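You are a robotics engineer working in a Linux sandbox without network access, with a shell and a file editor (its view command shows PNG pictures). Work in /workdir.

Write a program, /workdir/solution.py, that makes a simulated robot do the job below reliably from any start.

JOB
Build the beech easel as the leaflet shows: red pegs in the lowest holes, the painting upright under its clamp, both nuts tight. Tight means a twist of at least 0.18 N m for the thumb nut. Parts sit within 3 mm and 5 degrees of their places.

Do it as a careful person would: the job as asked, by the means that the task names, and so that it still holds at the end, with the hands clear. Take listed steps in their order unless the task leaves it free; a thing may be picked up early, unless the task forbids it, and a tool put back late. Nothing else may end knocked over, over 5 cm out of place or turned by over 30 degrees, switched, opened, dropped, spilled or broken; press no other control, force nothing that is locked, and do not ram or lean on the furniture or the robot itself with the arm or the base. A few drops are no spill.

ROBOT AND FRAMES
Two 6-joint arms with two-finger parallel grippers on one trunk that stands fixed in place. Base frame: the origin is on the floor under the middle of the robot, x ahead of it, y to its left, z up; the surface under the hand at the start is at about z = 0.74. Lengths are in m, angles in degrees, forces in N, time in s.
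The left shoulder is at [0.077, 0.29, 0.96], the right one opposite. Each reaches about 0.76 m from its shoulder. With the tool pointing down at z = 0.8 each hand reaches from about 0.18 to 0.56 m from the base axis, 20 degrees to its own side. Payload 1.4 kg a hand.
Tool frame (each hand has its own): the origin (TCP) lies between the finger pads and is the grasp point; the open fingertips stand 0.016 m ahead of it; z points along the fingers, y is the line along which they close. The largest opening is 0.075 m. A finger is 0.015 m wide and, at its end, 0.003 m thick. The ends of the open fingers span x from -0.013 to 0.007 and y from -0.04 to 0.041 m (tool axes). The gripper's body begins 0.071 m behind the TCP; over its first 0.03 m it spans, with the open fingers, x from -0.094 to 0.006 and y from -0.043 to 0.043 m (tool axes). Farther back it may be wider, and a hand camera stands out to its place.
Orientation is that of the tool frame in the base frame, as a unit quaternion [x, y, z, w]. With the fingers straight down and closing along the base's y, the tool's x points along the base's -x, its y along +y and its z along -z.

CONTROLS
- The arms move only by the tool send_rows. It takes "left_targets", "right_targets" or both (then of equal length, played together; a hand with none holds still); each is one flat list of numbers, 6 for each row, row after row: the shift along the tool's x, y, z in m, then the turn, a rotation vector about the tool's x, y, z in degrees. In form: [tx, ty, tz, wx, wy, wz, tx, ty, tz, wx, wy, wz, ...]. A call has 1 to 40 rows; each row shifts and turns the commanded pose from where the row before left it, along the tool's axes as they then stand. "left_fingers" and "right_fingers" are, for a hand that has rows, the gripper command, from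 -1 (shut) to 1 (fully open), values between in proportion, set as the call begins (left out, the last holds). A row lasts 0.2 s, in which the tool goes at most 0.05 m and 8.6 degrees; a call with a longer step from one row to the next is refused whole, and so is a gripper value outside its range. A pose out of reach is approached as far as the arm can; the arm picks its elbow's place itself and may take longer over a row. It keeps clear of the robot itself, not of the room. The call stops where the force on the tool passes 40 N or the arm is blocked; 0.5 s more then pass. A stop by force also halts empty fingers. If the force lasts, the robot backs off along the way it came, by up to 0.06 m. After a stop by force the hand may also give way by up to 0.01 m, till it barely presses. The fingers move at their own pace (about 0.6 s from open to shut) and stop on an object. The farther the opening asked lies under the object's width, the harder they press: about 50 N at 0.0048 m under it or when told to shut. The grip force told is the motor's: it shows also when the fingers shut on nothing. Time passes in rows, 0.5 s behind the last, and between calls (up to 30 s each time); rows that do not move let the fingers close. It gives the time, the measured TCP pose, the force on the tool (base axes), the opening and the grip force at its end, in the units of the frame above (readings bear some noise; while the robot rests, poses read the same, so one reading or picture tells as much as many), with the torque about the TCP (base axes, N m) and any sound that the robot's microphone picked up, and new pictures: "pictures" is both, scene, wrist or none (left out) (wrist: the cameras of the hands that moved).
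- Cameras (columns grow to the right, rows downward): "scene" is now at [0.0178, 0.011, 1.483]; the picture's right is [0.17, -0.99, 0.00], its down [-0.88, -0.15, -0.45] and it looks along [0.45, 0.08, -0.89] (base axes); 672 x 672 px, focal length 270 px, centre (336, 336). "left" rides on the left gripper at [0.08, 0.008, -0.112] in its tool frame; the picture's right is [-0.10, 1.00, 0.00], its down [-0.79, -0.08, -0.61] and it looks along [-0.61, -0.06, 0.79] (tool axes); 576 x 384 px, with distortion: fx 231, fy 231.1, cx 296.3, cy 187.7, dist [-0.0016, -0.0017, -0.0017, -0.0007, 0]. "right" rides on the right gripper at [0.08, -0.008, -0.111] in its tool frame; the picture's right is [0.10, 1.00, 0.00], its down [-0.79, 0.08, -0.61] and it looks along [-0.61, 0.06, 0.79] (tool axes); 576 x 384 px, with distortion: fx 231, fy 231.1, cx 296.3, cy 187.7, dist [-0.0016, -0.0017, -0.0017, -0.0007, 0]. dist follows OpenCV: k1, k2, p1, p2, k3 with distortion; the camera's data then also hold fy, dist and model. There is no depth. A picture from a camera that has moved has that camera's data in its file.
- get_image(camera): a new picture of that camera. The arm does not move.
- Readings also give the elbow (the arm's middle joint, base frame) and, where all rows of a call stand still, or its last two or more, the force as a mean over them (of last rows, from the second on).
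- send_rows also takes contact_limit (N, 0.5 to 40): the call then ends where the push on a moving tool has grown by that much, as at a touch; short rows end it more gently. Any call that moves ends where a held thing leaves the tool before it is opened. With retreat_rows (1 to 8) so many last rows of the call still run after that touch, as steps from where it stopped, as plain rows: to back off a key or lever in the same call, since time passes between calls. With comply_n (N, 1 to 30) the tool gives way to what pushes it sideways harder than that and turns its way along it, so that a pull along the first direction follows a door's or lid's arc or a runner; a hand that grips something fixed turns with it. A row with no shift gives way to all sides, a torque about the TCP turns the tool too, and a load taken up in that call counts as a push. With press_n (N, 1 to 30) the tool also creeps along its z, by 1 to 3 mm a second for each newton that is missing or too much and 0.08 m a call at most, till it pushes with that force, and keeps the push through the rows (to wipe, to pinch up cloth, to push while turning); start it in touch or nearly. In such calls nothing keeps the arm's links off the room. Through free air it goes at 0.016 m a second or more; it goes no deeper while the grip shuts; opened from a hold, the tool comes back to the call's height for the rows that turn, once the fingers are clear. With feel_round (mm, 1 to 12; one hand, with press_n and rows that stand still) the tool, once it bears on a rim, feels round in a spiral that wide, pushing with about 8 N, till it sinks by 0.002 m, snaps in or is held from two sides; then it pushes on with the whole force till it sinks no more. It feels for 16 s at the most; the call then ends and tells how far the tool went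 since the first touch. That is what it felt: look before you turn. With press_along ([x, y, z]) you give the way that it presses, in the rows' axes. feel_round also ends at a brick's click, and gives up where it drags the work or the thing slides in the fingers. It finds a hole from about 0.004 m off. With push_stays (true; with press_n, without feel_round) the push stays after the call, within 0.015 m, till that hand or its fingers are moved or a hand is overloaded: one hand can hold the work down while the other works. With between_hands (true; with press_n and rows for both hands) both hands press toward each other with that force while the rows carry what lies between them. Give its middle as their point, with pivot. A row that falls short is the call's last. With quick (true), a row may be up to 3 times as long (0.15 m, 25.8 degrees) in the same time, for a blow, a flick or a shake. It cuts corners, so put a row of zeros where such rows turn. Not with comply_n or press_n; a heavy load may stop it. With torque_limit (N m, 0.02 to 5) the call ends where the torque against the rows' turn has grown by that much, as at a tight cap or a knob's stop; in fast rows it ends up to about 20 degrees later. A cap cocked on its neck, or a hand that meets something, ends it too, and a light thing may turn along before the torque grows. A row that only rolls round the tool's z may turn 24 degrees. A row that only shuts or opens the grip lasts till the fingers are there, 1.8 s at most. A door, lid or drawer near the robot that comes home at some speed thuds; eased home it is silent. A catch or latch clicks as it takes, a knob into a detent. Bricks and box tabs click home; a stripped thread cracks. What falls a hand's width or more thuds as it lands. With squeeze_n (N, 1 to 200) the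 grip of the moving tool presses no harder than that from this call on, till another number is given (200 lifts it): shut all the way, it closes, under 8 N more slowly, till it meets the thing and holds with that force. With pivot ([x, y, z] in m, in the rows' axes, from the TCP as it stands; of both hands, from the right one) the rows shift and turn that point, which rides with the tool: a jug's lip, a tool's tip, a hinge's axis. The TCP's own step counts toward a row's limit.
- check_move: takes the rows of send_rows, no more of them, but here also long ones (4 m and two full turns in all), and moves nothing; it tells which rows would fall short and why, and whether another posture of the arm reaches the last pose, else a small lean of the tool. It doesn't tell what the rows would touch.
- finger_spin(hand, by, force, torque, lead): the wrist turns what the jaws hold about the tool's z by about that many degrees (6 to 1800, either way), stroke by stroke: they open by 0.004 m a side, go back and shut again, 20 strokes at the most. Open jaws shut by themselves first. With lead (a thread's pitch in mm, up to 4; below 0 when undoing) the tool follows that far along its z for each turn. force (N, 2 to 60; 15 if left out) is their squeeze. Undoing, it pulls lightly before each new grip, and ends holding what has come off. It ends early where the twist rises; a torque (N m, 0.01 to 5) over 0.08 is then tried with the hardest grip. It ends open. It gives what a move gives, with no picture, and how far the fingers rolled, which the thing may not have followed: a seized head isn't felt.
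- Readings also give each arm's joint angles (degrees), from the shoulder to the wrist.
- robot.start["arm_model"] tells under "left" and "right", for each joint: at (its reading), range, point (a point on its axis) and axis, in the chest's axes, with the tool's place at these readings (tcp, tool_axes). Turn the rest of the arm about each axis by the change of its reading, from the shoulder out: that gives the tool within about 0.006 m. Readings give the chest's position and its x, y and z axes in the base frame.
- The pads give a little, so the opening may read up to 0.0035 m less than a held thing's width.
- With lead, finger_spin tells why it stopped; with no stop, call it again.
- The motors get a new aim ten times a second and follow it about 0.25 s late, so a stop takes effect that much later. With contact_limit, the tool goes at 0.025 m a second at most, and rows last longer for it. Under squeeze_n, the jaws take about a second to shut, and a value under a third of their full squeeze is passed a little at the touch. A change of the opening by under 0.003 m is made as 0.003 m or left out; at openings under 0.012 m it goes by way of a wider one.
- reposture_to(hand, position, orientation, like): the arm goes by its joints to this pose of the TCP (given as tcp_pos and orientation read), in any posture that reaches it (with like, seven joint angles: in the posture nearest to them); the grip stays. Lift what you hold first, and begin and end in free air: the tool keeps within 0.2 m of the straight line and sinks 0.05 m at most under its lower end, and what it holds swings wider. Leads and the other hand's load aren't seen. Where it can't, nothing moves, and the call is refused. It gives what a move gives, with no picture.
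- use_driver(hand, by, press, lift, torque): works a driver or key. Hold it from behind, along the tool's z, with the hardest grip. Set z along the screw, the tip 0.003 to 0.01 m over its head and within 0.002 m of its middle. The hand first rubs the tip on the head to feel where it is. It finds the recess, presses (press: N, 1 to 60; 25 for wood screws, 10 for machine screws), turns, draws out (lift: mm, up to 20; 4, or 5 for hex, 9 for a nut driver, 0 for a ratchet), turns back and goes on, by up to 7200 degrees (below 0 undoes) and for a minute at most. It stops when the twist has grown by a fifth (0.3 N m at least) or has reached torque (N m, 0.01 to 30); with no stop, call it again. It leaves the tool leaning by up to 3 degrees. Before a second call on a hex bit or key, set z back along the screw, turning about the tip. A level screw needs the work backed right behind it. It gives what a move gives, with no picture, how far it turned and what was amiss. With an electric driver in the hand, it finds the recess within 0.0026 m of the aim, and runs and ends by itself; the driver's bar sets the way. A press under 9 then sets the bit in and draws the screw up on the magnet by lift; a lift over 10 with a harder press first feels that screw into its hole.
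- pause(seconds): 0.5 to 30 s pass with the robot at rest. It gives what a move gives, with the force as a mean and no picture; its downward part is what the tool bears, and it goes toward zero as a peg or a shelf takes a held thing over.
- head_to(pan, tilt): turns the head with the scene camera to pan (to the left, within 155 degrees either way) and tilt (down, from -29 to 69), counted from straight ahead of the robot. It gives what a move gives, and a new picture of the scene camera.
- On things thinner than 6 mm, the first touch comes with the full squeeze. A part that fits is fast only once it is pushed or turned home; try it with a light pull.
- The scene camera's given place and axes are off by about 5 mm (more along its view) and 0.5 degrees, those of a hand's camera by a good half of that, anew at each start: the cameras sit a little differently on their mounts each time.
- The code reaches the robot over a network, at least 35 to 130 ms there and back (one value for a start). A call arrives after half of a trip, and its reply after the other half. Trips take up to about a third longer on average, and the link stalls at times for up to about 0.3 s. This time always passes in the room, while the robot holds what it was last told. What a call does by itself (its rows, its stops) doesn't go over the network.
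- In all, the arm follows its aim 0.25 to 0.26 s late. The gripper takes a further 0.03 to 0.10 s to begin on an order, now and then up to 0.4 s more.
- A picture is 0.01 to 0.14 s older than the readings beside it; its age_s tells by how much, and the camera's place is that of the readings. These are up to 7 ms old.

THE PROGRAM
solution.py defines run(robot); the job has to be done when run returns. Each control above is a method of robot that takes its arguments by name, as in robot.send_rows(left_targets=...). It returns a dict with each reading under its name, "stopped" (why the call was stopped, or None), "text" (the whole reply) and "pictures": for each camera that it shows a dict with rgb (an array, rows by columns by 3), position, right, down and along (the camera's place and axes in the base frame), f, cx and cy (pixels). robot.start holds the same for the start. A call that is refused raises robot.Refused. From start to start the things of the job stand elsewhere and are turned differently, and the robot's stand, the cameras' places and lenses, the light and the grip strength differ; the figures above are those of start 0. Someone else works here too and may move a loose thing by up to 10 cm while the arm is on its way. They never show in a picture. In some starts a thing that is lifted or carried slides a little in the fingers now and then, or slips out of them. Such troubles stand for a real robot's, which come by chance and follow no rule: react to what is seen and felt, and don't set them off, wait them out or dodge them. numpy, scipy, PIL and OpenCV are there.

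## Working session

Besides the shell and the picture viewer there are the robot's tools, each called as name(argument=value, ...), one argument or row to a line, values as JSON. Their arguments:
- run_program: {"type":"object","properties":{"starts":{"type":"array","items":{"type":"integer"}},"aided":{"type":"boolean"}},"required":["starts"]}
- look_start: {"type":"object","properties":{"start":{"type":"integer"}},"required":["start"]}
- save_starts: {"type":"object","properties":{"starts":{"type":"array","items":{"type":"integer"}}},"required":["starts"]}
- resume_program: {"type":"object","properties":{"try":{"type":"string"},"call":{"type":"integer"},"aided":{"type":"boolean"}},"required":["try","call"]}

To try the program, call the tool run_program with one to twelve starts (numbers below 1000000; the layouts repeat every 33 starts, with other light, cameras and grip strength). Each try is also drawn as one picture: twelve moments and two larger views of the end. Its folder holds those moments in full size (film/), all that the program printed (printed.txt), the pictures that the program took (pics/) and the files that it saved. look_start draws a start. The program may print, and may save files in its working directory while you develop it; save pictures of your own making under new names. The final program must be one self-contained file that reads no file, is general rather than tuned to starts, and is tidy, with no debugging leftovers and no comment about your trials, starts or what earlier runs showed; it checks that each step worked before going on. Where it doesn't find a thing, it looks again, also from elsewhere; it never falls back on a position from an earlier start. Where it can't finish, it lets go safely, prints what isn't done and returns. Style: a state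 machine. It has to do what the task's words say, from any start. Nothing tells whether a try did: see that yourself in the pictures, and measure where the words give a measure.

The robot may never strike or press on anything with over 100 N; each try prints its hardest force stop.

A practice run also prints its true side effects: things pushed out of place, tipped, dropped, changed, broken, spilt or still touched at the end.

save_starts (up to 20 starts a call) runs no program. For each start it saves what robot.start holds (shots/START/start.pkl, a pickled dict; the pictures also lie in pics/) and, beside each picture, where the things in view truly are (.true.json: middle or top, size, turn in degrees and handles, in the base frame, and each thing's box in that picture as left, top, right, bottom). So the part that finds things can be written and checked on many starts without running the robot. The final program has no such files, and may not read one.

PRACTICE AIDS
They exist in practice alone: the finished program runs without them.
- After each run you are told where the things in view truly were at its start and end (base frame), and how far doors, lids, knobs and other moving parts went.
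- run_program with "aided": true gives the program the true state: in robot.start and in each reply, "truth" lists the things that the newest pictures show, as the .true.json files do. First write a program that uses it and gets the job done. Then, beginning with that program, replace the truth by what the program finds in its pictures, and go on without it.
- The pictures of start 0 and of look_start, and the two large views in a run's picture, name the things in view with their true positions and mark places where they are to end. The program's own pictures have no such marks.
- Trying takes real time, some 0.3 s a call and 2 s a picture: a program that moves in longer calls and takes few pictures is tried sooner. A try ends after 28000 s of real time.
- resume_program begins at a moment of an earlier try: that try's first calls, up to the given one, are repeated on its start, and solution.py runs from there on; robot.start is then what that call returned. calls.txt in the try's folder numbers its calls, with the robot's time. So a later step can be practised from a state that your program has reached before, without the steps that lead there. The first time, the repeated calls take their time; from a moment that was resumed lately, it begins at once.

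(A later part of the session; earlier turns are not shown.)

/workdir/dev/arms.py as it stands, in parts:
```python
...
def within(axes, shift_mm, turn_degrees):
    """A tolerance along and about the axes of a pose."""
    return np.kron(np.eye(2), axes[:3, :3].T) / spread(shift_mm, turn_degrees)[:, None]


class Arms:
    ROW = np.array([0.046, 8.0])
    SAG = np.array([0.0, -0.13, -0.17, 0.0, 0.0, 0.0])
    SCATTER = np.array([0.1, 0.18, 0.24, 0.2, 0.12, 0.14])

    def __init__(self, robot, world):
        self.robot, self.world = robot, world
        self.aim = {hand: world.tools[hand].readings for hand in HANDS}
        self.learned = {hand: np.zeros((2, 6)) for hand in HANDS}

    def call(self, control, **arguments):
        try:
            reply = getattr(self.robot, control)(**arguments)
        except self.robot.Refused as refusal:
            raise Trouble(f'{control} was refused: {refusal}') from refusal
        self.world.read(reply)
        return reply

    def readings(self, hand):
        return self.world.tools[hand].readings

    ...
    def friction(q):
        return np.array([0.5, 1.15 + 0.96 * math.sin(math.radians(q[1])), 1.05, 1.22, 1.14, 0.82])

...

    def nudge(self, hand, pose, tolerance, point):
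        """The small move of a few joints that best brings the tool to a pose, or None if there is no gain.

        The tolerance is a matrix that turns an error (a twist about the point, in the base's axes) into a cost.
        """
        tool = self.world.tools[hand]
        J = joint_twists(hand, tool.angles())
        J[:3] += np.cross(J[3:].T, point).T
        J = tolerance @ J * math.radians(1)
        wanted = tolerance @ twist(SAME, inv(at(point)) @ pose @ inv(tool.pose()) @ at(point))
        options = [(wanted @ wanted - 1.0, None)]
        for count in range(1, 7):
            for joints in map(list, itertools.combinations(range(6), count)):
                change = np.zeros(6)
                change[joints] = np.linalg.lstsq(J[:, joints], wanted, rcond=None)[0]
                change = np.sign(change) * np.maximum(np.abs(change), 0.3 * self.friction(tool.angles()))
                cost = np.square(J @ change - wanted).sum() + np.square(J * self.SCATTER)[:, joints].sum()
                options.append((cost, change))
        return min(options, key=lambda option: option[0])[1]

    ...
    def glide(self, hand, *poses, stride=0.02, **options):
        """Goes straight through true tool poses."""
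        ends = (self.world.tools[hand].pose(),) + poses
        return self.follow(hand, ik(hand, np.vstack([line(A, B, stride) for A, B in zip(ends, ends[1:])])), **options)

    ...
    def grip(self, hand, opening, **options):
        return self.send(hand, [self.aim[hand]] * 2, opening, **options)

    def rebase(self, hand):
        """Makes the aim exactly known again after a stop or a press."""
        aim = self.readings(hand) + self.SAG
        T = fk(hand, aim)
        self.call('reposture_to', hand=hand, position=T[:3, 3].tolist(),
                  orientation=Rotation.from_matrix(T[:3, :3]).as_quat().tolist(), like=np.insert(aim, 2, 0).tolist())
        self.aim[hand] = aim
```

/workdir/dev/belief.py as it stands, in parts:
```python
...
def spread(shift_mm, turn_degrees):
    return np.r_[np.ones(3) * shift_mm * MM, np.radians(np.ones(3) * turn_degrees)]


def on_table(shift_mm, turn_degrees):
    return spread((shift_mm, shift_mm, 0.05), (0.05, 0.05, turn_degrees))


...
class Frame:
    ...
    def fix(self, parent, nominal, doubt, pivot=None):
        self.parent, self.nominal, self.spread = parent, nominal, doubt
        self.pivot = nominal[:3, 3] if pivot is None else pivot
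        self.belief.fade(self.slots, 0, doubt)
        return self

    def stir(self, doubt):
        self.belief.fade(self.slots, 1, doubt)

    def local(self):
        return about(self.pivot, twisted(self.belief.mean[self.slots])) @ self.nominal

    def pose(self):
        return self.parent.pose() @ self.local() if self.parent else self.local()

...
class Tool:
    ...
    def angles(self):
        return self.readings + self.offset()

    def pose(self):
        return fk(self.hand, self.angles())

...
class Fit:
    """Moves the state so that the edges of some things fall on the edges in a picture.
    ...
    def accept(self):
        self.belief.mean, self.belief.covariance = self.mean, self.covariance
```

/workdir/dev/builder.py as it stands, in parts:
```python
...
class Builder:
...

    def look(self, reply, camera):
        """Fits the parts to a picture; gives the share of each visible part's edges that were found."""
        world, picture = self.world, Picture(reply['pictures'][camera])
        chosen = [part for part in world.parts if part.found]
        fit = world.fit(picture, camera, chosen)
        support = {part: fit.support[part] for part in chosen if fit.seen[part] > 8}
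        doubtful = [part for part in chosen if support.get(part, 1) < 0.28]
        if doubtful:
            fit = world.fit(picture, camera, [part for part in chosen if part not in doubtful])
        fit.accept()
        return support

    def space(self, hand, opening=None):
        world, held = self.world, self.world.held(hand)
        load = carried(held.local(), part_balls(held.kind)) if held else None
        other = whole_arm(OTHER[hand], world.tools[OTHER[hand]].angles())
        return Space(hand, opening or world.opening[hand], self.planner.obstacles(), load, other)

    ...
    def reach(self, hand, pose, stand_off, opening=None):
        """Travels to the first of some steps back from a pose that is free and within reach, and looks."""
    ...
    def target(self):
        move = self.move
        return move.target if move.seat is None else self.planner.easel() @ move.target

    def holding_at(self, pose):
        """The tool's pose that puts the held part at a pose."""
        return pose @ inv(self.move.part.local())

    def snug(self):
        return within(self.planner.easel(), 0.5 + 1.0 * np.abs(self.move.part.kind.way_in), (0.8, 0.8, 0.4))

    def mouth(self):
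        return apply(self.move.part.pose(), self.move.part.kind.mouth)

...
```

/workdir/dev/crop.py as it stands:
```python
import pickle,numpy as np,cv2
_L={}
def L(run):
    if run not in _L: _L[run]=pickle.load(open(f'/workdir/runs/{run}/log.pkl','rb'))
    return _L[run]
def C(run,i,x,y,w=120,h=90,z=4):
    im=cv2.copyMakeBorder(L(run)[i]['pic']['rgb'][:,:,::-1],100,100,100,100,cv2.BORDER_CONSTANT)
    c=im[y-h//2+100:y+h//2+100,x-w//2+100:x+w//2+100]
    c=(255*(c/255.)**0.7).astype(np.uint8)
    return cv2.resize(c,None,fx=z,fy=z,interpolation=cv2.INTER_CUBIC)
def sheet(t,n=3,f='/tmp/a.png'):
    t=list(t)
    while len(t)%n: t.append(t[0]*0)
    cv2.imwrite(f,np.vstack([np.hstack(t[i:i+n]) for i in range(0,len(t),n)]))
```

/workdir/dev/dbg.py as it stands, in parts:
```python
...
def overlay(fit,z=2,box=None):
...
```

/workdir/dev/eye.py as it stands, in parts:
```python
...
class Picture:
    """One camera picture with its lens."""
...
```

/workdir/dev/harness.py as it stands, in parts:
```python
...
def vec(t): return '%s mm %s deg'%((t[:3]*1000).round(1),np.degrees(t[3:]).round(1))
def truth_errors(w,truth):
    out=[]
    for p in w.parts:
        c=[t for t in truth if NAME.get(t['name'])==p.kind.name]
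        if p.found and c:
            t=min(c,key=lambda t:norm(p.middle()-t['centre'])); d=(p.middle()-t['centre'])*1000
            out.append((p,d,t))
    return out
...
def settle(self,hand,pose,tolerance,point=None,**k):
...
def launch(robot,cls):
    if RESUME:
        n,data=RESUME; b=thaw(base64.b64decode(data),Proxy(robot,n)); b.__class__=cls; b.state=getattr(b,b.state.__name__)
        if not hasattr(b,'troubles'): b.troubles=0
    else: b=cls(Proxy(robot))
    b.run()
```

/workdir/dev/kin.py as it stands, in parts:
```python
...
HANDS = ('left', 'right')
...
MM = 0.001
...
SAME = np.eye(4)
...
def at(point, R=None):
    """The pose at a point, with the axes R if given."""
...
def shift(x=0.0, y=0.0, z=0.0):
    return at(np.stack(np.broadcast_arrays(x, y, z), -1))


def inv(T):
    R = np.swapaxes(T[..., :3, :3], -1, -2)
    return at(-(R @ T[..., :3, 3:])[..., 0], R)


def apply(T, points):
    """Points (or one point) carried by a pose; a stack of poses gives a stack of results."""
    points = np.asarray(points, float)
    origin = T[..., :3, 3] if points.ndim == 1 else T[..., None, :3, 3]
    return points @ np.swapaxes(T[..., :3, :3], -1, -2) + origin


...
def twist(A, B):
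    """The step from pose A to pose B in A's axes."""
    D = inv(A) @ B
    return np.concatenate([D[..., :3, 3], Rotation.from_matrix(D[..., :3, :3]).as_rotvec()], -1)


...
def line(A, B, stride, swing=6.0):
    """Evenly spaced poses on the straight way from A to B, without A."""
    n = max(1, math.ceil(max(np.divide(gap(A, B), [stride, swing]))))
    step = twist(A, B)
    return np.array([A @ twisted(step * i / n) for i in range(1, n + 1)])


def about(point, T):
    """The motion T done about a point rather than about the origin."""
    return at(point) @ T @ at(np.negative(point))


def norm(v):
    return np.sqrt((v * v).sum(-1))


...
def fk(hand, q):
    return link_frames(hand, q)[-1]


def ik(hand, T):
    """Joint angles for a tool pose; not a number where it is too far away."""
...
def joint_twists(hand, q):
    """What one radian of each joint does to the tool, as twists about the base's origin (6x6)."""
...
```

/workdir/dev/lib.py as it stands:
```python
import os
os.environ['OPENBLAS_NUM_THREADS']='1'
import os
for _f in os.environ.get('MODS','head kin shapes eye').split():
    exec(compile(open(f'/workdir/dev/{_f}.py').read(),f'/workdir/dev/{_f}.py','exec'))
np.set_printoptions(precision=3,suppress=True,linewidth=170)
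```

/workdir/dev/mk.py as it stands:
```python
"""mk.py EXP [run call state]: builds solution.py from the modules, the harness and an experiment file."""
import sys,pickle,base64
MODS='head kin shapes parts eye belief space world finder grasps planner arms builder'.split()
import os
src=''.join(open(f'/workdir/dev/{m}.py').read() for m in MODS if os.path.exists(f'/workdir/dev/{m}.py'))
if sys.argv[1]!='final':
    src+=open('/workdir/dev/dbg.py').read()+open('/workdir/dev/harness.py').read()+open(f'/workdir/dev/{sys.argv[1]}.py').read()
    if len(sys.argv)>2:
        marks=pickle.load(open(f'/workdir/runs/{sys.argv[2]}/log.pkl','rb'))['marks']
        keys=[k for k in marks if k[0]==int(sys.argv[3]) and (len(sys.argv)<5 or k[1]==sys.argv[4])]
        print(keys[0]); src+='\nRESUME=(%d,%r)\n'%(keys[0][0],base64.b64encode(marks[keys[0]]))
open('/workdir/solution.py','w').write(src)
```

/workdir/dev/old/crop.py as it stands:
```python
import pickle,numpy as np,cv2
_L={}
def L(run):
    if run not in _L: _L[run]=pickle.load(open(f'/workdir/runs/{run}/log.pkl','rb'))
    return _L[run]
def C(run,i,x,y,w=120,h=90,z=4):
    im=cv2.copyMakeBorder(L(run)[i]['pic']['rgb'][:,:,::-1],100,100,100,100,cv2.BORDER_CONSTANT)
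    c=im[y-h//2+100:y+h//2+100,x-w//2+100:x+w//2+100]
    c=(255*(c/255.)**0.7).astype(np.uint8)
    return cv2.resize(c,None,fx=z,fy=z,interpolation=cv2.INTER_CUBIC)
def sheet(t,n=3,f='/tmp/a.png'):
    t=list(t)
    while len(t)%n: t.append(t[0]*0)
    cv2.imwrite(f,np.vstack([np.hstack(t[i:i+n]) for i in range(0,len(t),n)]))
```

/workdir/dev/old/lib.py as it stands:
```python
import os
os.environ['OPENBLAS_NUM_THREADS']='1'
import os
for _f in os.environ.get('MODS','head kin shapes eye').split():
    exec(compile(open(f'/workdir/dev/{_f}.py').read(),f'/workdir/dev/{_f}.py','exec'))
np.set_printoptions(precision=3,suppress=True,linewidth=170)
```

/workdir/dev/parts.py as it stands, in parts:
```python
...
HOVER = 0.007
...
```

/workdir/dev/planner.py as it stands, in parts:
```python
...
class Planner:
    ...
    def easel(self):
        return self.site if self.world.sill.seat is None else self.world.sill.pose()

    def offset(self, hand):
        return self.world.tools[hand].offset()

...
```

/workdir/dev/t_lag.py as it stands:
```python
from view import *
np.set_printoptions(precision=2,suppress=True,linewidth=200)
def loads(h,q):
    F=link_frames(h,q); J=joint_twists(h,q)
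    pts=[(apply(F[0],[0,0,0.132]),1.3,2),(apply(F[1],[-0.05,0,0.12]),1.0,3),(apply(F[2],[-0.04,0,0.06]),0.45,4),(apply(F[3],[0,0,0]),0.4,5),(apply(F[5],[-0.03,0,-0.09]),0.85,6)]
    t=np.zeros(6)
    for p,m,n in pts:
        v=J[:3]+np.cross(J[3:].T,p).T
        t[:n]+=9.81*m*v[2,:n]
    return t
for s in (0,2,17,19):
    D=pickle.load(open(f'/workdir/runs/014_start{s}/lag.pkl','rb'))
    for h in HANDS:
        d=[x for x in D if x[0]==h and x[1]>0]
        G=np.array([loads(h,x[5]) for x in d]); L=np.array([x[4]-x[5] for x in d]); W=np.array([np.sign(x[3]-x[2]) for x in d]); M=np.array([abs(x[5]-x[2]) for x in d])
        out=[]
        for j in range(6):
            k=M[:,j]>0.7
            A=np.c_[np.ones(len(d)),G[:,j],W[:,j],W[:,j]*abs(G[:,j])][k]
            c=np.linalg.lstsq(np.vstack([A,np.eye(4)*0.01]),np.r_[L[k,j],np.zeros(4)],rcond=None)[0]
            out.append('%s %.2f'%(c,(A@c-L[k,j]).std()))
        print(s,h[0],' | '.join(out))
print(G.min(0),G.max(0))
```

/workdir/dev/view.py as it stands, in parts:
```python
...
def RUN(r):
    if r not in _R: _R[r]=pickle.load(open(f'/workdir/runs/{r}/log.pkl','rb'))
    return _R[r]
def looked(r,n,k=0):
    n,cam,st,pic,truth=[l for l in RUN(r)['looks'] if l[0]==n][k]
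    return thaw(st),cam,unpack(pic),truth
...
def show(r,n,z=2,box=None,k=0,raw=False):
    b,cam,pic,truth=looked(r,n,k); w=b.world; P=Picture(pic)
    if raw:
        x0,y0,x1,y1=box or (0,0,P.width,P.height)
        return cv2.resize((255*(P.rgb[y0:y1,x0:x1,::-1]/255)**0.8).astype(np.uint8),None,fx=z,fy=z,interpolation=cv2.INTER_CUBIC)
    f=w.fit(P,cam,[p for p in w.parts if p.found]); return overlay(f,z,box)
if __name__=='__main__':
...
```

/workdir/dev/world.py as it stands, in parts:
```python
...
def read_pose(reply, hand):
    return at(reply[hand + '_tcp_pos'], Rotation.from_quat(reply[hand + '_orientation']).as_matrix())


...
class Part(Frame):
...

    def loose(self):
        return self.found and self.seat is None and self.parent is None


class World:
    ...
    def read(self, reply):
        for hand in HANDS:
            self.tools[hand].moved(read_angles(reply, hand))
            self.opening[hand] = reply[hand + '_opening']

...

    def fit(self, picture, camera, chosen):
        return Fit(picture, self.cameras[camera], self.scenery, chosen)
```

```bash
cd /workdir/dev; cat > t_lag4.py <<'E'
exec(open('t_lag.py').read().split('for s in')[0])
im=np.full((900,1600,3),255,np.uint8)
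cols=[(255,0,0),(0,0,255),(0,160,0),(0,0,0),(255,0,255),(0,160,255),(160,160,0),(120,120,120)]
for i,(s,hh) in enumerate(itertools.product((0,2,17,19),HANDS)):
    D=[x for x in pickle.load(open(f'/workdir/runs/014_start{s}/lag.pkl','rb')) if x[0]==hh]
    for n,(h,k,q0,q,aim,r) in enumerate(D):
        for j,oy in((2,220),(0,660)):
          if abs(r-q0)[j]>0.4:
            lag=(aim-r)[j]*(1 if j else 2)
            cv2.circle(im,(int((r[2]-30)*7),int(oy-lag*100)),3,cols[i],-1)
            cv2.circle(im,(int(800+n*12),int(oy-lag*100)),3,cols[i],-1)
for oy in (220,660):
  for v in (-1,0,1): cv2.line(im,(0,oy+v*100),(1600,oy+v*100),(200,200,200))
cv2.imwrite('/tmp/a.png',im)
# FK against read pose
for n,c,kw,r in RUN('017_start0')['log'][-12:]:
    q=np.array(r['right_joint angles'])[[0,1,3,4,5,6]]; print(n,q,vec(twist(fk('right',q),read_pose(r,'right'))))
E
python3 t_lag4.py
```

```text
82 [ 36.9  34.2 102.1  42.5  90.5 -61.2] [ 0.1  0.1 -0.1] mm [-0.1 -0.  -0. ] deg
83 [53.3 65.6 38.4 74.8 91.1 54.5] [-0.2 -0.5  0.2] mm [ 0.1 -0.  -0.1] deg
84 [53.  65.7 44.  68.6 89.7 54. ] [ 0.1  0.2 -0.3] mm [-0.1 -0.  -0.1] deg
85 [53.2 65.7 43.2 68.8 91.  54.4] [ 0.2  0.4 -0.5] mm [ 0.  -0.  -0.1] deg
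86 [52.6 66.8 43.1 68.9 89.4 53.8] [0.1 0.1 0. ] mm [ 0.1  0.  -0. ] deg
87 [52.7 66.8 42.1 69.1 89.9 54.3] [ 0.3 -0.2  0.4] mm [0.1 0.1 0. ] deg
88 [52.7 66.8 40.8 71.  90.3 54.3] [ 0.2 -0.   0.4] mm [0. 0. 0.] deg
89 [52.7 66.8 40.8 71.  90.3 54.3] [ 0.3 -0.1  0.4] mm [0. 0. 0.] deg
90 [52.7 68.5 39.2 71.5 89.7 54.3] [ 0.2 -0.   0.2] mm [ 0.   0.  -0.1] deg
91 [52.7 68.5 37.  73.  89.7 53.8] [0.5 0.  0.3] mm [ 0.   0.1 -0.1] deg
92 [52.7 69.5 35.2 74.  89.7 53.8] [0.6 0.1 0.2] mm [ 0.1 -0.  -0.1] deg
93 [52.8 64.8 47.1 66.6 89.6 53.8] [-0.3 -0.2 -0.2] mm [-0.   0.   0.2] deg
```

View /tmp/a.png

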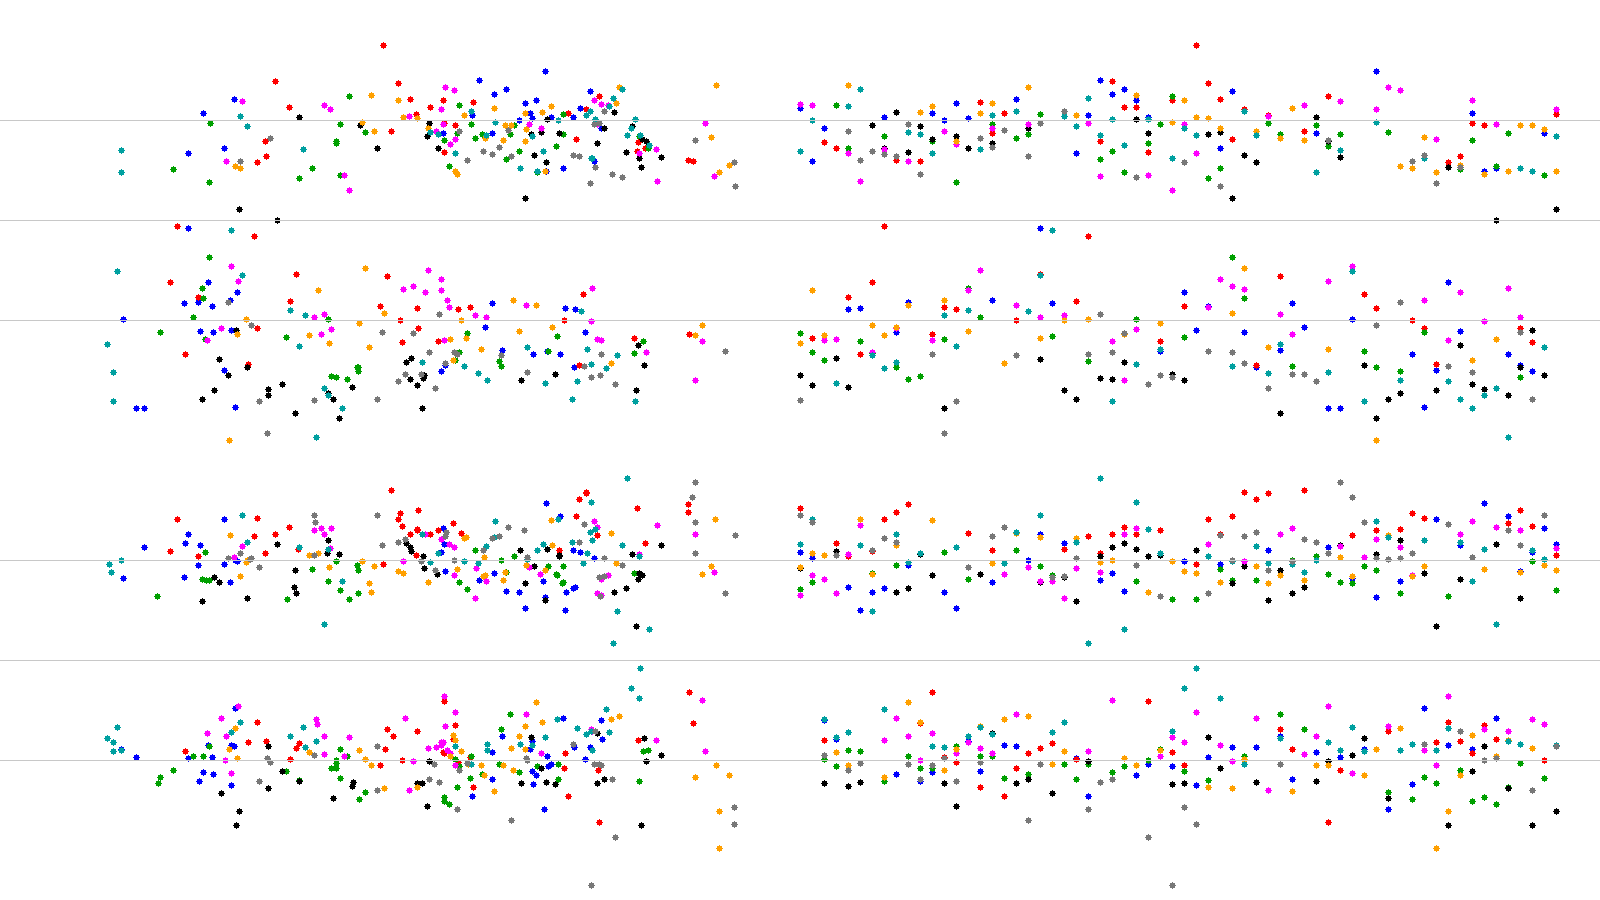

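```bash
cd /workdir/dev; cat > e3.py <<'E'
_f=Arms.follow
def follow(self,hand,way,**k):
    q0=self.readings(hand); want=np.asarray(way)[-1]-self.world.tools[hand].offset()-q0
    r=_f(self,hand,way,**k)
    if len(way)==1: print('    want',want,'got',self.readings(hand)-q0,r[hand+'_wrist_force'])
    return r
Arms.follow=follow
class E(Aided):
    def offer(self):
        move, hand, kind = self.move, self.move.hand, self.move.part.kind
        def before(distance):
            return self.holding_at(self.planner.easel() @ at(-kind.way_in * (kind.entry + distance)) @ move.target)
        self.reach(hand, before(HOVER), [lambda T: shift(z=0.025) @ T, lambda T: shift(z=0.012) @ T])
        self.arms.rebase(hand)
        self.look(self.arms.glide(hand, before(HOVER), stride=0.01, pictures='wrist'), hand)
        self.arms.settle(hand, before(0.004), self.snug(), self.mouth(),tries=6)
        self.look(self.arms.grip(hand, None, pictures='wrist'), hand)
        return self.insert
    def err(self):
        move=self.move; T=self.target(); m=at(move.part.kind.mouth)
        return vec(twist(T@m,move.part.pose()@m))
    def insert(self):
        move,hand,A=self.move,self.move.hand,self.arms; tool=self.world.tools[hand]
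        print('  before',self.err())
        d=tool.pose()[:3,:3].T@self.planner.easel()[:3,:3]@move.part.kind.way_in
        r=A.call('send_rows',**{hand+'_targets':[0.0]*6*5},press_n=10,feel_round=4,press_along=d.tolist(),pictures='wrist')
        print('  after',self.err(),r['time_s'],r[hand+'_wrist_force']); self.look(r,hand); print('  seen',self.err())
        print([t for t in r['truth'] if 'sill' in t['name'] or 'foot' in t['name']])
def run(robot): launch(robot,E)
E
cd ..; tail -3 runs/017_start0/calls.txt; python3 dev/mk.py e3 017_start0 82
```

```text
91 248.1 s send_rows
92 249.9 s send_rows
93 251.4 s send_rows
(82, 'offer')
```

resume_program(
  try="017_start0",
  call=82,
  aided=true,
)

```text
start 0: the program ran to its end; ended at 254 s after 11 calls; force stops 0; side effects: ea foot1 is still touched; picture: runs/018_start0/film.png
truly, at the start (base frame, m): easel sill middle [0.465, -0.088, 0.754], turned 79.0 degrees; easel foot middle [0.364, 0.382, 0.754], turned -140.0 degrees; easel foot middle [0.373, -0.097, 0.754], turned -171.0 degrees; dipper rail middle [0.264, -0.058, 0.754], turned -69.0 degrees; dipper cup middle [0.3, -0.282, 0.757], turned -91.0 degrees; easel upright middle [0.495, 0.245, 0.752], turned -91.0 degrees; ledge peg middle [0.3, 0.157, 0.748], turned -100.0 degrees; easel upright middle [0.496, 0.285, 0.752], turned -90.0 degrees; ledge peg middle [0.343, 0.198, 0.748], turned -107.0 degrees; easel ledge middle [0.613, -0.152, 0.751], turned 174.0 degrees; small canvas painting middle [0.595, 0.383, 0.79], turned -51.0 degrees; canvas clamp middle [0.425, -0.281, 0.751], turned -1.0 degrees; head rail middle [0.471, 0.126, 0.746], turned 130.0 degrees; thumb nut middle [0.552, -0.073, 0.749], turned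 -55.0 degrees; thumb nut middle [0.545, -0.253, 0.749], turned -137.0 degrees
truly, at the end (base frame, m): easel sill middle [0.301, 0.165, 0.754], turned 90.0 degrees; easel foot middle [0.364, 0.382, 0.754], turned -140.0 degrees; easel foot middle [0.363, 0.11, 0.762], turned 91.0 degrees; dipper rail middle [0.264, -0.058, 0.754], turned -69.0 degrees; dipper cup middle [0.3, -0.282, 0.757], turned -91.0 degrees; easel upright middle [0.418, 0.418, 0.752], turned 30.0 degrees; ledge peg middle [0.421, -0.008, 0.748], turned -160.0 degrees; easel upright middle [0.496, 0.285, 0.752], turned -90.0 degrees; ledge peg middle [0.271, -0.153, 0.748], turned 180.0 degrees; easel ledge middle [0.613, -0.152, 0.751], turned 174.0 degrees; small canvas painting middle [0.595, 0.383, 0.79], turned -51.0 degrees; canvas clamp middle [0.425, -0.281, 0.751], turned -1.0 degrees; thumb nut middle [0.552, -0.073, 0.749], turned -55.0 degrees; thumb nut middle [0.545, -0.253, 0.749], turned -137.0 degrees
#82 228s offer foot right seat 0
  look#83 foot:0.59 pain:0.42 sill[2.5 0.8 0. ] foot[-0.4 -0.5 -1.7]
  look#85 foot:0.55 sill[2.5 0.8 0. ] foot[-0.9 -0.1 -2. ]
    want [ 0.   -0.89  0.    0.    0.55  0.59] got [ 0.04 -0.38 -0.    0.    0.43  0.66] [1.2, 2.9, -0.4]
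    want [ 0.   -0.61  0.    0.    0.34  0.  ] got [ 0.09 -0.91 -0.   -0.01  0.24 -0.02] [0.8, 0.5, 0.0]
    want [ 0.    0.61  0.   -0.37  0.   -0.33] got [ 0.08  0.23  0.02 -0.47  0.01 -0.29] [-2.8, -4.1, 0.3]
    want [-0.58  0.61  0.    0.   -1.22 -0.46] got [-0.42  1.07  0.07 -0.03 -1.09 -0.56] [-2.8, -2.4, -0.8]
    want [ 0.   -0.61  0.    0.    0.34  0.25] got [ 0.02 -0.03 -0.09 -0.05  0.32  0.28] [1.6, 2.6, -1.0]
    want [ 0.   -0.61  0.    0.    0.   -0.25] got [ 0.09 -0.31 -0.02 -0.04 -0.01 -0.17] [2.2, 2.8, -0.4]
  settle 9.2 4.9 4.1 4.7 5.7 4.0 2.2 [-0.6 -1.1  1.6  0.2 -0.2 -0.8]
  look#92 foot:0.56 sill[2.5 0.7 0.1] foot[-0.4 -0.2 -1.1]
#92 248s insert foot right seat 0
  before [-1.  -0.9 29.6] mm [-0.2  0.4  0.1] deg
  #93 the right tool went since the first touch: [0.0018, 0.0007, -0.0065] | stopped in row 5 (right hand): it sank and bears again, or is held from two sides; the commanded pose is now the measured one
  after [ 4.8 -6.3  7.3] mm [-0.4 -0.4  0.1] deg 254.0 [-0.7, -0.2, 1.9]
  look#93 foot:0.39 sill[ 2.5 -4.2  0.1] foot[ 0.3 -0.7  0.5]
  seen [ 4.6 -6.8  8. ] mm [-0.5 -0.3  0.2] deg
[{'name': 'easel sill', 'centre': [0.301, 0.165, 0.754], 'size': [0.2, 0.028, 0.028], 'yaw': 90.0, 'tilt': 0, 'foot_top_z': [0.74, 0.768]}, {'name': 'easel foot', 'centre': [0.364, 0.382, 0.754], 'size': [0.024, 0.166, 0.028], 'yaw': -140.0, 'tilt': 0, 'foot_top_z': [0.74, 0.768]}, {'name': 'easel foot', 'centre': [0.363, 0.11, 0.762], 'size': [0.024, 0.166, 0.028], 'yaw': 91.0, 'tilt': 5, 'foot_top_z': [0.74, 0.784]}]
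```

```bash
cd /workdir/dev; python3 view.py 018_start0 83 85 92 93
```

```text
(no output)
```

View /tmp/a.png

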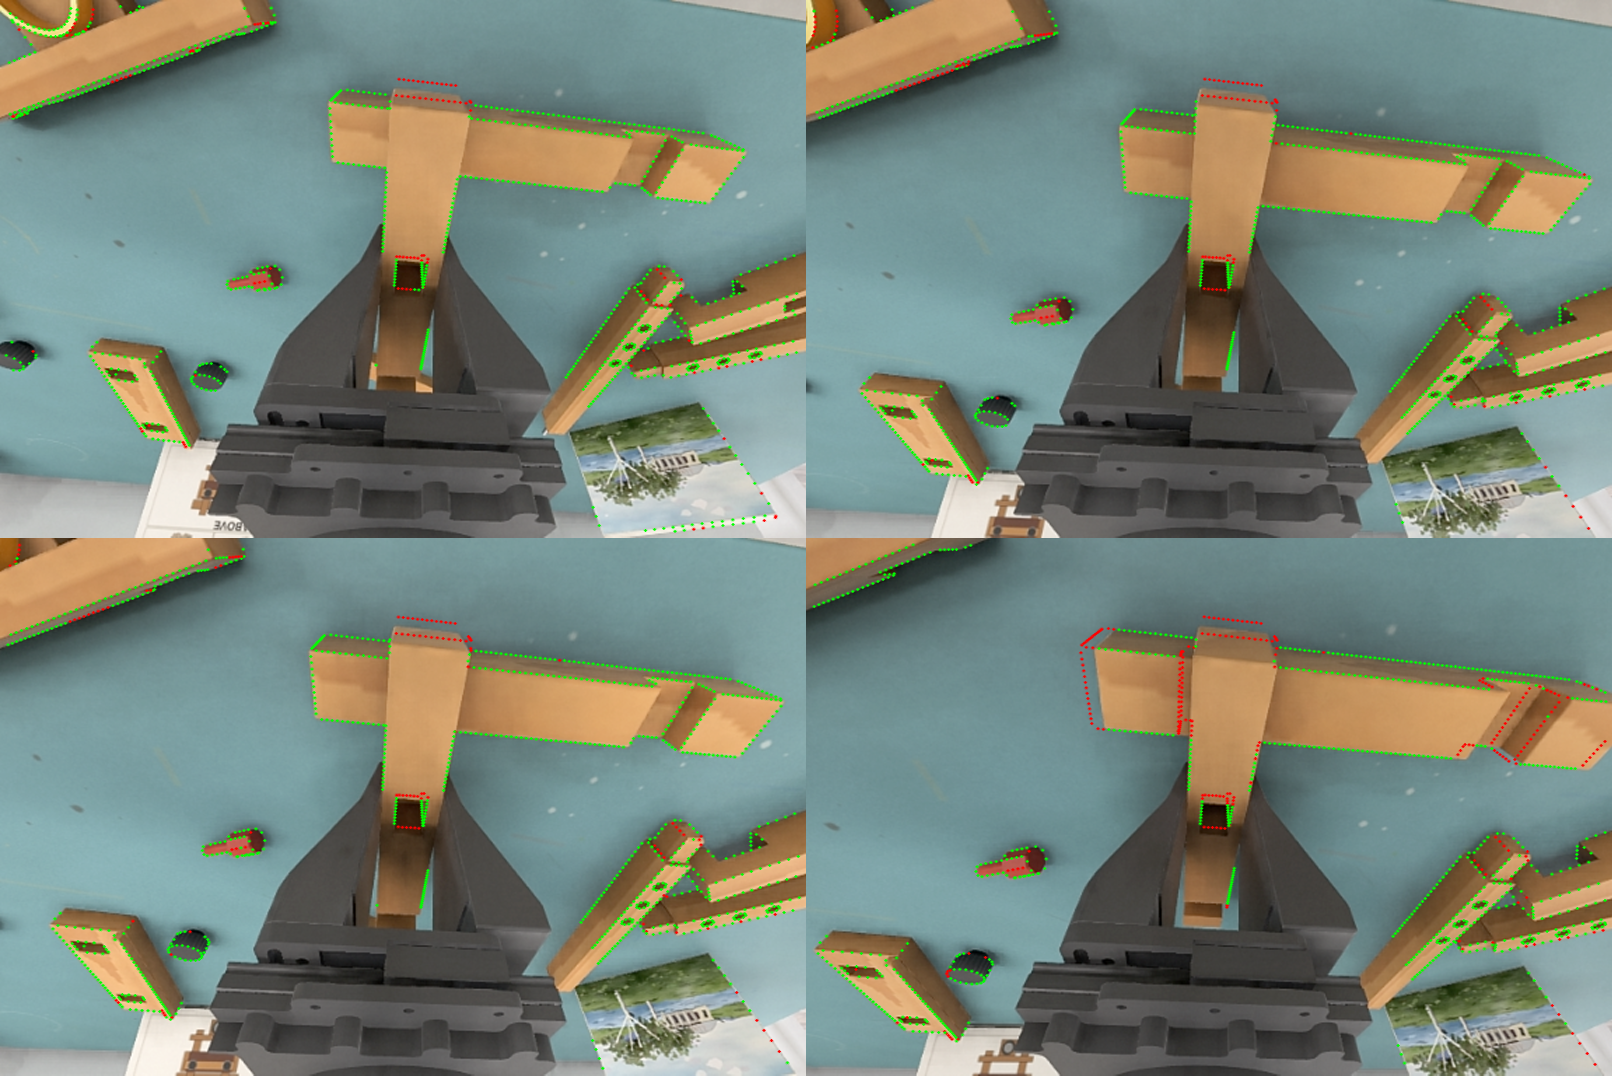

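```bash
cd /workdir/dev; python3 - <<'E'
s=open('world.py').read()
a=s.index('    def fit(')
s=s[:a]+'''    def fit(self, picture, camera, chosen, loosened=()):
        """Fits the chosen frames, allowing that the loosened parts have been shifted."""
        covariance = self.belief.covariance
        for part in loosened:
            part.stir(part.play())
        fit = Fit(picture, self.cameras[camera], self.scenery, chosen)
        self.belief.covariance = covariance
        return fit

    def look(self, picture, camera):
        """Learns from a picture; gives, for each part in view, the share of its edges that were found."""
        chosen = [part for part in self.parts if part.found]
        fit, loosened = self.fit(picture, camera, chosen), []
        for part in chosen:
            suspect = part.parent and part.seat is None or part is self.sill or fit.support[part] < 0.6
            if suspect and fit.seen[part] > 8 and fit.support[part] < 0.93:
                other = self.fit(picture, camera, chosen, loosened + [part])
                gain = sum((other.support[p] - fit.support[p]) * fit.seen[p] for p in chosen)
                if gain > 2 + 0.04 * fit.seen[part] and other.support[part] > 0.4:
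                    fit, loosened = other, loosened + [part]
        support = {part: fit.support[part] for part in chosen if fit.seen[part] > 8}
        if min(support.values(), default=1) < 0.28:
            fit = self.fit(picture, camera, [part for part in chosen if support.get(part, 1) >= 0.28], loosened)
        fit.accept()
        return support
'''
s=s.replace('''    def loose(self):''','''    def play(self):
        """How far the part may be shifted unnoticed: in the fingers, on the table or in its seat."""
        if isinstance(self.parent, Tool):
            return spread((3, 0.2, 3), (0.3, 5, 0.3))
        return spread(1.5, 2) if self.parent else on_table(5, 0 if self.kind.round else 3)

    def loose(self):''')
open('world.py','w').write(s)
s=open('builder.py').read()
a=s.index('    def look('); b=s.index('    def space(')
s=s[:a]+'''    def look(self, reply, camera):
        return self.world.look(Picture(reply['pictures'][camera]), camera)

'''+s[b:]
open('builder.py','w').write(s)
s=open('arms.py').read()
s=s.replace("[0.1, 0.18, 0.24, 0.2, 0.12, 0.14]","[0.11, 0.28, 0.24, 0.18, 0.12, 0.12]")
open('arms.py','w').write(s)
s=open('view.py').read()
s=s.replace("    f=w.fit(P,cam,[p for p in w.parts if p.found]); return overlay(f,z,box)","    w.look(P,cam); w.belief.covariance=w.belief.covariance*1e-6; f=w.fit(P,cam,[p for p in w.parts if p.found]); return overlay(f,z,box)")
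open('view.py','w').write(s)
E
python3 - <<'E'
from view import *
for n in (83,85,92,93):
    b,cam,pic,truth=looked('018_start0',n); w=b.world; L=b.move.part.local(); t=time.time()
    s=w.look(Picture(pic),cam); print(n,'%.1fs'%(time.time()-t),{p.kind.name:round(v,2) for p,v in s.items()},vec(twist(SAME,b.move.part.local()@inv(L))),[(p.kind.name,d) for p,d,t in truth_errors(w,truth) if p in (w.sill,b.move.part)])
E
```

```text
83 1.1s {'sill': 0.85, 'foot': 0.86, 'dipper rail': 0.58, 'upright': 0.93, 'peg': 0.88, 'ledge': 0.86, 'painting': 0.42, 'nut': 0.85} [-2.6  0.  -1.8] mm [ 0.5 -0.1 -0.1] deg [('sill', array([2.46 , 0.81 , 0.042])), ('foot', array([ 2.174, -0.405, -0.454]))]
85 0.9s {'sill': 0.85, 'foot': 0.84, 'dipper rail': 0.5, 'upright': 0.93, 'peg': 0.88, 'ledge': 0.81, 'nut': 0.85} [-2.7 -0.  -1.2] mm [ 0.3  0.2 -0.1] deg [('sill', array([2.506, 0.768, 0.047])), ('foot', array([ 1.804, -0.091, -1.015]))]
92 0.9s {'sill': 0.84, 'foot': 0.85, 'dipper rail': 0.48, 'upright': 0.92, 'peg': 0.89, 'ledge': 0.81, 'nut': 0.84} [-2.7 -0.  -1. ] mm [ 0.1  0.3 -0.1] deg [('sill', array([2.528, 0.741, 0.055])), ('foot', array([ 2.236, -0.143, -0.358]))]
93 1.0s {'sill': 0.82, 'foot': 0.91, 'dipper rail': 0.55, 'upright': 0.93, 'peg': 0.88, 'ledge': 0.8, 'nut': 0.75} [-3.4 -0.1 -1.6] mm [-0.2  5.7 -0.1] deg [('sill', array([2.647, 0.633, 0.063])), ('foot', array([ 2.935, -0.492, -0.013]))]
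```

```bash
cd /workdir/dev; cat > e3.py <<'E'
class X(Aided):
    def before(self,distance):
        move=self.move; kind=move.part.kind
        return self.holding_at(self.planner.easel() @ at(-kind.way_in * (kind.entry + distance)) @ move.target)
    def offer(self):
        move, hand, kind = self.move, self.move.hand, self.move.part.kind; before=self.before
        self.reach(hand, before(HOVER), [lambda T: shift(z=0.025) @ T, lambda T: shift(z=0.012) @ T])
        return self.align
    def align(self):
        move, hand, kind = self.move, self.move.hand, self.move.part.kind; before=self.before
        self.arms.rebase(hand)
        self.look(self.arms.glide(hand, before(HOVER), stride=0.01, pictures='wrist'), hand)
        self.arms.settle(hand, before(0.004), within(self.planner.easel(), 0.5 + 2.0 * np.abs(kind.way_in), (1, 1, 0.5)), self.mouth(),tries=6)
        return self.insert
    def err(self):
        move=self.move; T=self.target(); m=at(move.part.kind.mouth); E=at(np.zeros(3),move.target[:3,:3])
        t=twist(T@m,move.part.pose()@m); R=move.target[:3,:3]
        return np.r_[R@t[:3],R@t[3:]]
    def tell(self,what,r=None):
        hand=self.move.hand
        print('  ',what,vec(self.err()),'' if r is None else (r[hand+'_wrist_force'],r[hand+'_grasp_force'],r['time_s']))
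    def truths(self,r,*names):
        print('   T',[(t['name'][-6:],t['centre'],t['yaw'],t['tilt']) for t in r['truth'] if any(n in t['name'] for n in names) and norm(np.array(t['centre'][:2])-self.planner.easel()[:2,3])<0.16])
    def way(self): return (self.world.tools[self.move.hand].pose()[:3,:3].T@self.planner.easel()[:3,:3]@self.move.part.kind.way_in).tolist()
    def feel(self,n=10,w=4):
        hand=self.move.hand
        r=self.arms.call('send_rows',**{hand+'_targets':[0.0]*6*5},press_n=n,feel_round=w,press_along=self.way(),pictures='wrist')
        self.arms.aim[hand]=self.arms.readings(hand)
        self.tell('felt',r); self.look(r,hand); self.tell('seen'); return r
    def seated(self):
        move=self.move; move.part.fix(self.world.sill, move.target, spread(0.5, 1.0)); move.part.seat = move.seat
        return self.release
E
cat e3.py > e4.py; cat >> e4.py <<'E'
class E(X):
    def insert(self):
        move,hand,A=self.move,self.move.hand,self.arms; tool=self.world.tools[hand]
        self.tell('before')
        # plain descent in steps
        for z in (-0.004,-0.012,-0.020,-0.03):
            r=A.glide(hand,self.before(z),stride=0.004,learn=False,pictures='wrist'); self.tell('aim %.0f'%(z*1000+28),r); self.look(r,hand); self.tell('seen')
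            if self.err()[2]>0.028+z+0.003: break
        self.truths(r,'sill','foot')
        if self.err()[2]>0.002: r=self.feel(6,3); self.truths(r,'sill','foot')
def run(robot): launch(robot,E)
E
cd ..; python3 dev/mk.py e4 017_start0 82
```

```text
(82, 'offer')
```

resume_program(
  try="017_start0",
  call=82,
  aided=true,
)

```text
start 0: the program ran to its end; ended at 253 s after 8 calls; force stops 0; side effects: ea foot1 is still touched; picture: runs/019_start0/film.png
truly, at the start (base frame, m): easel sill middle [0.465, -0.088, 0.754], turned 79.0 degrees; easel foot middle [0.364, 0.382, 0.754], turned -140.0 degrees; easel foot middle [0.373, -0.097, 0.754], turned -171.0 degrees; dipper rail middle [0.264, -0.058, 0.754], turned -69.0 degrees; dipper cup middle [0.3, -0.282, 0.757], turned -91.0 degrees; easel upright middle [0.495, 0.245, 0.752], turned -91.0 degrees; ledge peg middle [0.3, 0.157, 0.748], turned -100.0 degrees; easel upright middle [0.496, 0.285, 0.752], turned -90.0 degrees; ledge peg middle [0.343, 0.198, 0.748], turned -107.0 degrees; easel ledge middle [0.613, -0.152, 0.751], turned 174.0 degrees; small canvas painting middle [0.595, 0.383, 0.79], turned -51.0 degrees; canvas clamp middle [0.425, -0.281, 0.751], turned -1.0 degrees; head rail middle [0.471, 0.126, 0.746], turned 130.0 degrees; thumb nut middle [0.552, -0.073, 0.749], turned -55.0 degrees; thumb nut middle [0.545, -0.253, 0.749], turned -137.0 degrees
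truly, at the end (base frame, m): easel sill middle [0.297, 0.16, 0.757], turned 90.0 degrees; easel foot middle [0.364, 0.382, 0.754], turned -140.0 degrees; easel foot middle [0.351, 0.107, 0.769], turned 90.0 degrees; dipper rail middle [0.264, -0.058, 0.754], turned -69.0 degrees; dipper cup middle [0.3, -0.282, 0.757], turned -91.0 degrees; easel upright middle [0.418, 0.418, 0.752], turned 30.0 degrees; ledge peg middle [0.421, -0.008, 0.748], turned -160.0 degrees; easel upright middle [0.496, 0.285, 0.752], turned -90.0 degrees; ledge peg middle [0.271, -0.153, 0.748], turned 180.0 degrees; easel ledge middle [0.613, -0.152, 0.751], turned 174.0 degrees; small canvas painting middle [0.595, 0.383, 0.79], turned -51.0 degrees; canvas clamp middle [0.425, -0.281, 0.751], turned -1.0 degrees; thumb nut middle [0.552, -0.073, 0.749], turned -55.0 degrees; thumb nut middle [0.545, -0.253, 0.749], turned -137.0 degrees
#82 228s offer foot right seat 0
  look#83 foot:0.86 pain:0.44 sill[2.5 0.8 0. ] foot[ 2.4 -0.4 -0.6]
#83 234s align foot right seat 0
  look#85 foot:0.84 sill[2.5 0.7 0.1] foot[ 2.6  0.  -0.5]
  settle 8.7 6.8 5.5 1.5 [-0.6  1.  -0.6  0.6 -0.4 -0.1]
#88 244s insert foot right seat 0
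   before [ 0.3 -0.5 33.4] mm [-0.6  0.4  0.1] deg 
   aim 24 [ 1.8 -0.6 27.6] mm [ 0.  -0.5  0.3] deg ([-1.5, -1.5, -1.1], 39.2, 245.4)
  look#89 foot:0.84 sill[2.5 0.7 0.1] foot[ 2.1 -0.6 -0.8]
   seen [ 1.7 -1.5 28.2] mm [ 0.  -0.5  0.3] deg 
   T [('l sill', [0.301, 0.16, 0.754], 90.0, 0), ('l foot', [0.356, 0.107, 0.783], 90.0, 1)]
  #90 the right tool went since the first touch: [-0.0037, -0.0002, -0.0098] | stopped in row 5 (right hand): it sank and bears again, or is held from two sides; the commanded pose is now the measured one
   felt [ 2.5  3.5 20.1] mm [ 3.1 -2.  -0.1] deg ([0.9, 1.6, 1.0], 39.7, 253.4)
  look#90 sill:0.29 foot:0.92 sill[ 6.5  0.7 -2.9] foot[ 2.7 -0.7 -0. ]
   seen [ 1.9  4.6 24.4] mm [10.  -2.2  0.2] deg 
   T [('l sill', [0.297, 0.16, 0.757], 90.0, 13), ('l foot', [0.351, 0.107, 0.769], 90.0, 11)]
```

```bash
cd /workdir/dev; python3 - <<'E'
s=open('arms.py').read()
s=s.replace("    SCATTER = np.array([0.11, 0.28, 0.24, 0.18, 0.12, 0.12])","    SCATTER = np.array([0.11, 0.28, 0.24, 0.11, 0.08, 0.08])\n    LEAST_STEP = np.array([0.18, 0.5, 0.4, 0.13, 0.11, 0.11])")
s=s.replace("np.maximum(np.abs(change), 0.3 * self.friction(tool.angles()))","np.maximum(np.abs(change), self.LEAST_STEP)")
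s=s.replace('''        J = joint_twists(hand, tool.angles())
        J[:3] += np.cross(J[3:].T, point).T
        J = tolerance @ J * math.radians(1)
''','''        J = tolerance @ self.levers(hand, point)
''')
s=s.replace('''    def nudge(''','''    def levers(self, hand, point):
        """What one degree of each joint does at a point that rides with the tool, as twists (6x6)."""
        J = joint_twists(hand, self.world.tools[hand].angles())
        J[:3] += np.cross(J[3:].T, point).T
        return J * math.radians(1)

    def nudge(''')
open('arms.py','w').write(s)
E
cat >> e3.py <<'E'
    def poise(self,gap=0.003,offset=(0,0,0),tilt=SAME,tries=10):
        move,hand,A=self.move,self.move.hand,self.arms; kind=move.part.kind; E=self.planner.easel()
        way=E[:3,:3]@kind.way_in; J=A.levers(hand,self.mouth()); along=way@J[:3]
        j=np.argmax(np.abs(along)/norm(J[:3].T)*[1,1,1,1,1,0]); self.step1=np.eye(6)[j]/along[j]; d=J@self.step1
        rim=E@at(np.array(offset)*MM-kind.way_in*self.rim)@about(apply(move.target,kind.mouth),tilt)@move.target
        pose=fk(hand,ik(hand,self.holding_at(rim))-self.step1*gap)
        W=np.vstack([within(E,0.2,(1,1,0.5))@(np.eye(6)-np.outer(d,np.r_[way,0,0,0])),np.r_[way,0,0,0]/0.0012])
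        A.settle(hand,pose,W,self.mouth(),tries=tries); self.d=d
        return j
    def height(self): return -self.err()[:3]@self.move.part.kind.way_in
    def plunge(self,depth=0.002,**k):
        hand,A=self.move.hand,self.arms; q=self.world.tools[hand].angles(); go=self.height()-self.rim+depth
        return A.follow(hand,q+self.step1*np.linspace(0,go,4)[1:,None],learn=False,**k)
E
cat e3.py > e4.py; cat >> e4.py <<'E'
_f=Arms.follow
def follow(self,hand,way,**k):
    q0=self.readings(hand); want=np.asarray(way)[-1]-self.world.tools[hand].offset()-q0
    r=_f(self,hand,way,**k)
    if len(way)==1: NUD.append((want,self.readings(hand)-q0))
    return r
NUD=[]
Arms.follow=follow
class E(X):
    def align(self):
        move,hand,A=self.move,self.move.hand,self.arms; tool=self.world.tools[hand]; self.rim=0.028
        for off in [(0,0),(0,0),(0.7,0),(-0.7,0),(0,0.7),(0,-0.7),(0.7,0.7),(-0.7,-0.7)]:
            A.rebase(hand)
            self.look(A.glide(hand,self.before(0.004),stride=0.01,pictures='wrist'),hand)
            j=self.poise(offset=off+(0,)); self.tell('poised j%d %s'%(j+1,off))
            self.plunge(0.002); self.tell('plunged')
            if self.height()<0.0272:
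                for z in (-0.007,-0.012,-0.017):
                    r=A.glide(hand,self.before(z),stride=0.004,learn=False); self.tell('aim %.0f'%(z*1000+28),r)
                    if self.height()>0.028+z+0.004: break
            r=A.grip(hand,None,pictures='wrist'); self.look(r,hand); self.tell('seen'); self.truths(r,'sill','foot')
            A.glide(hand,self.before(0.008),stride=0.006,learn=False)
        pickle.dump(NUD,open('nud.pkl','wb'))
def run(robot): launch(robot,E)
E
cd ..; python3 dev/mk.py e4 017_start0 82
```

```text
(82, 'offer')
```

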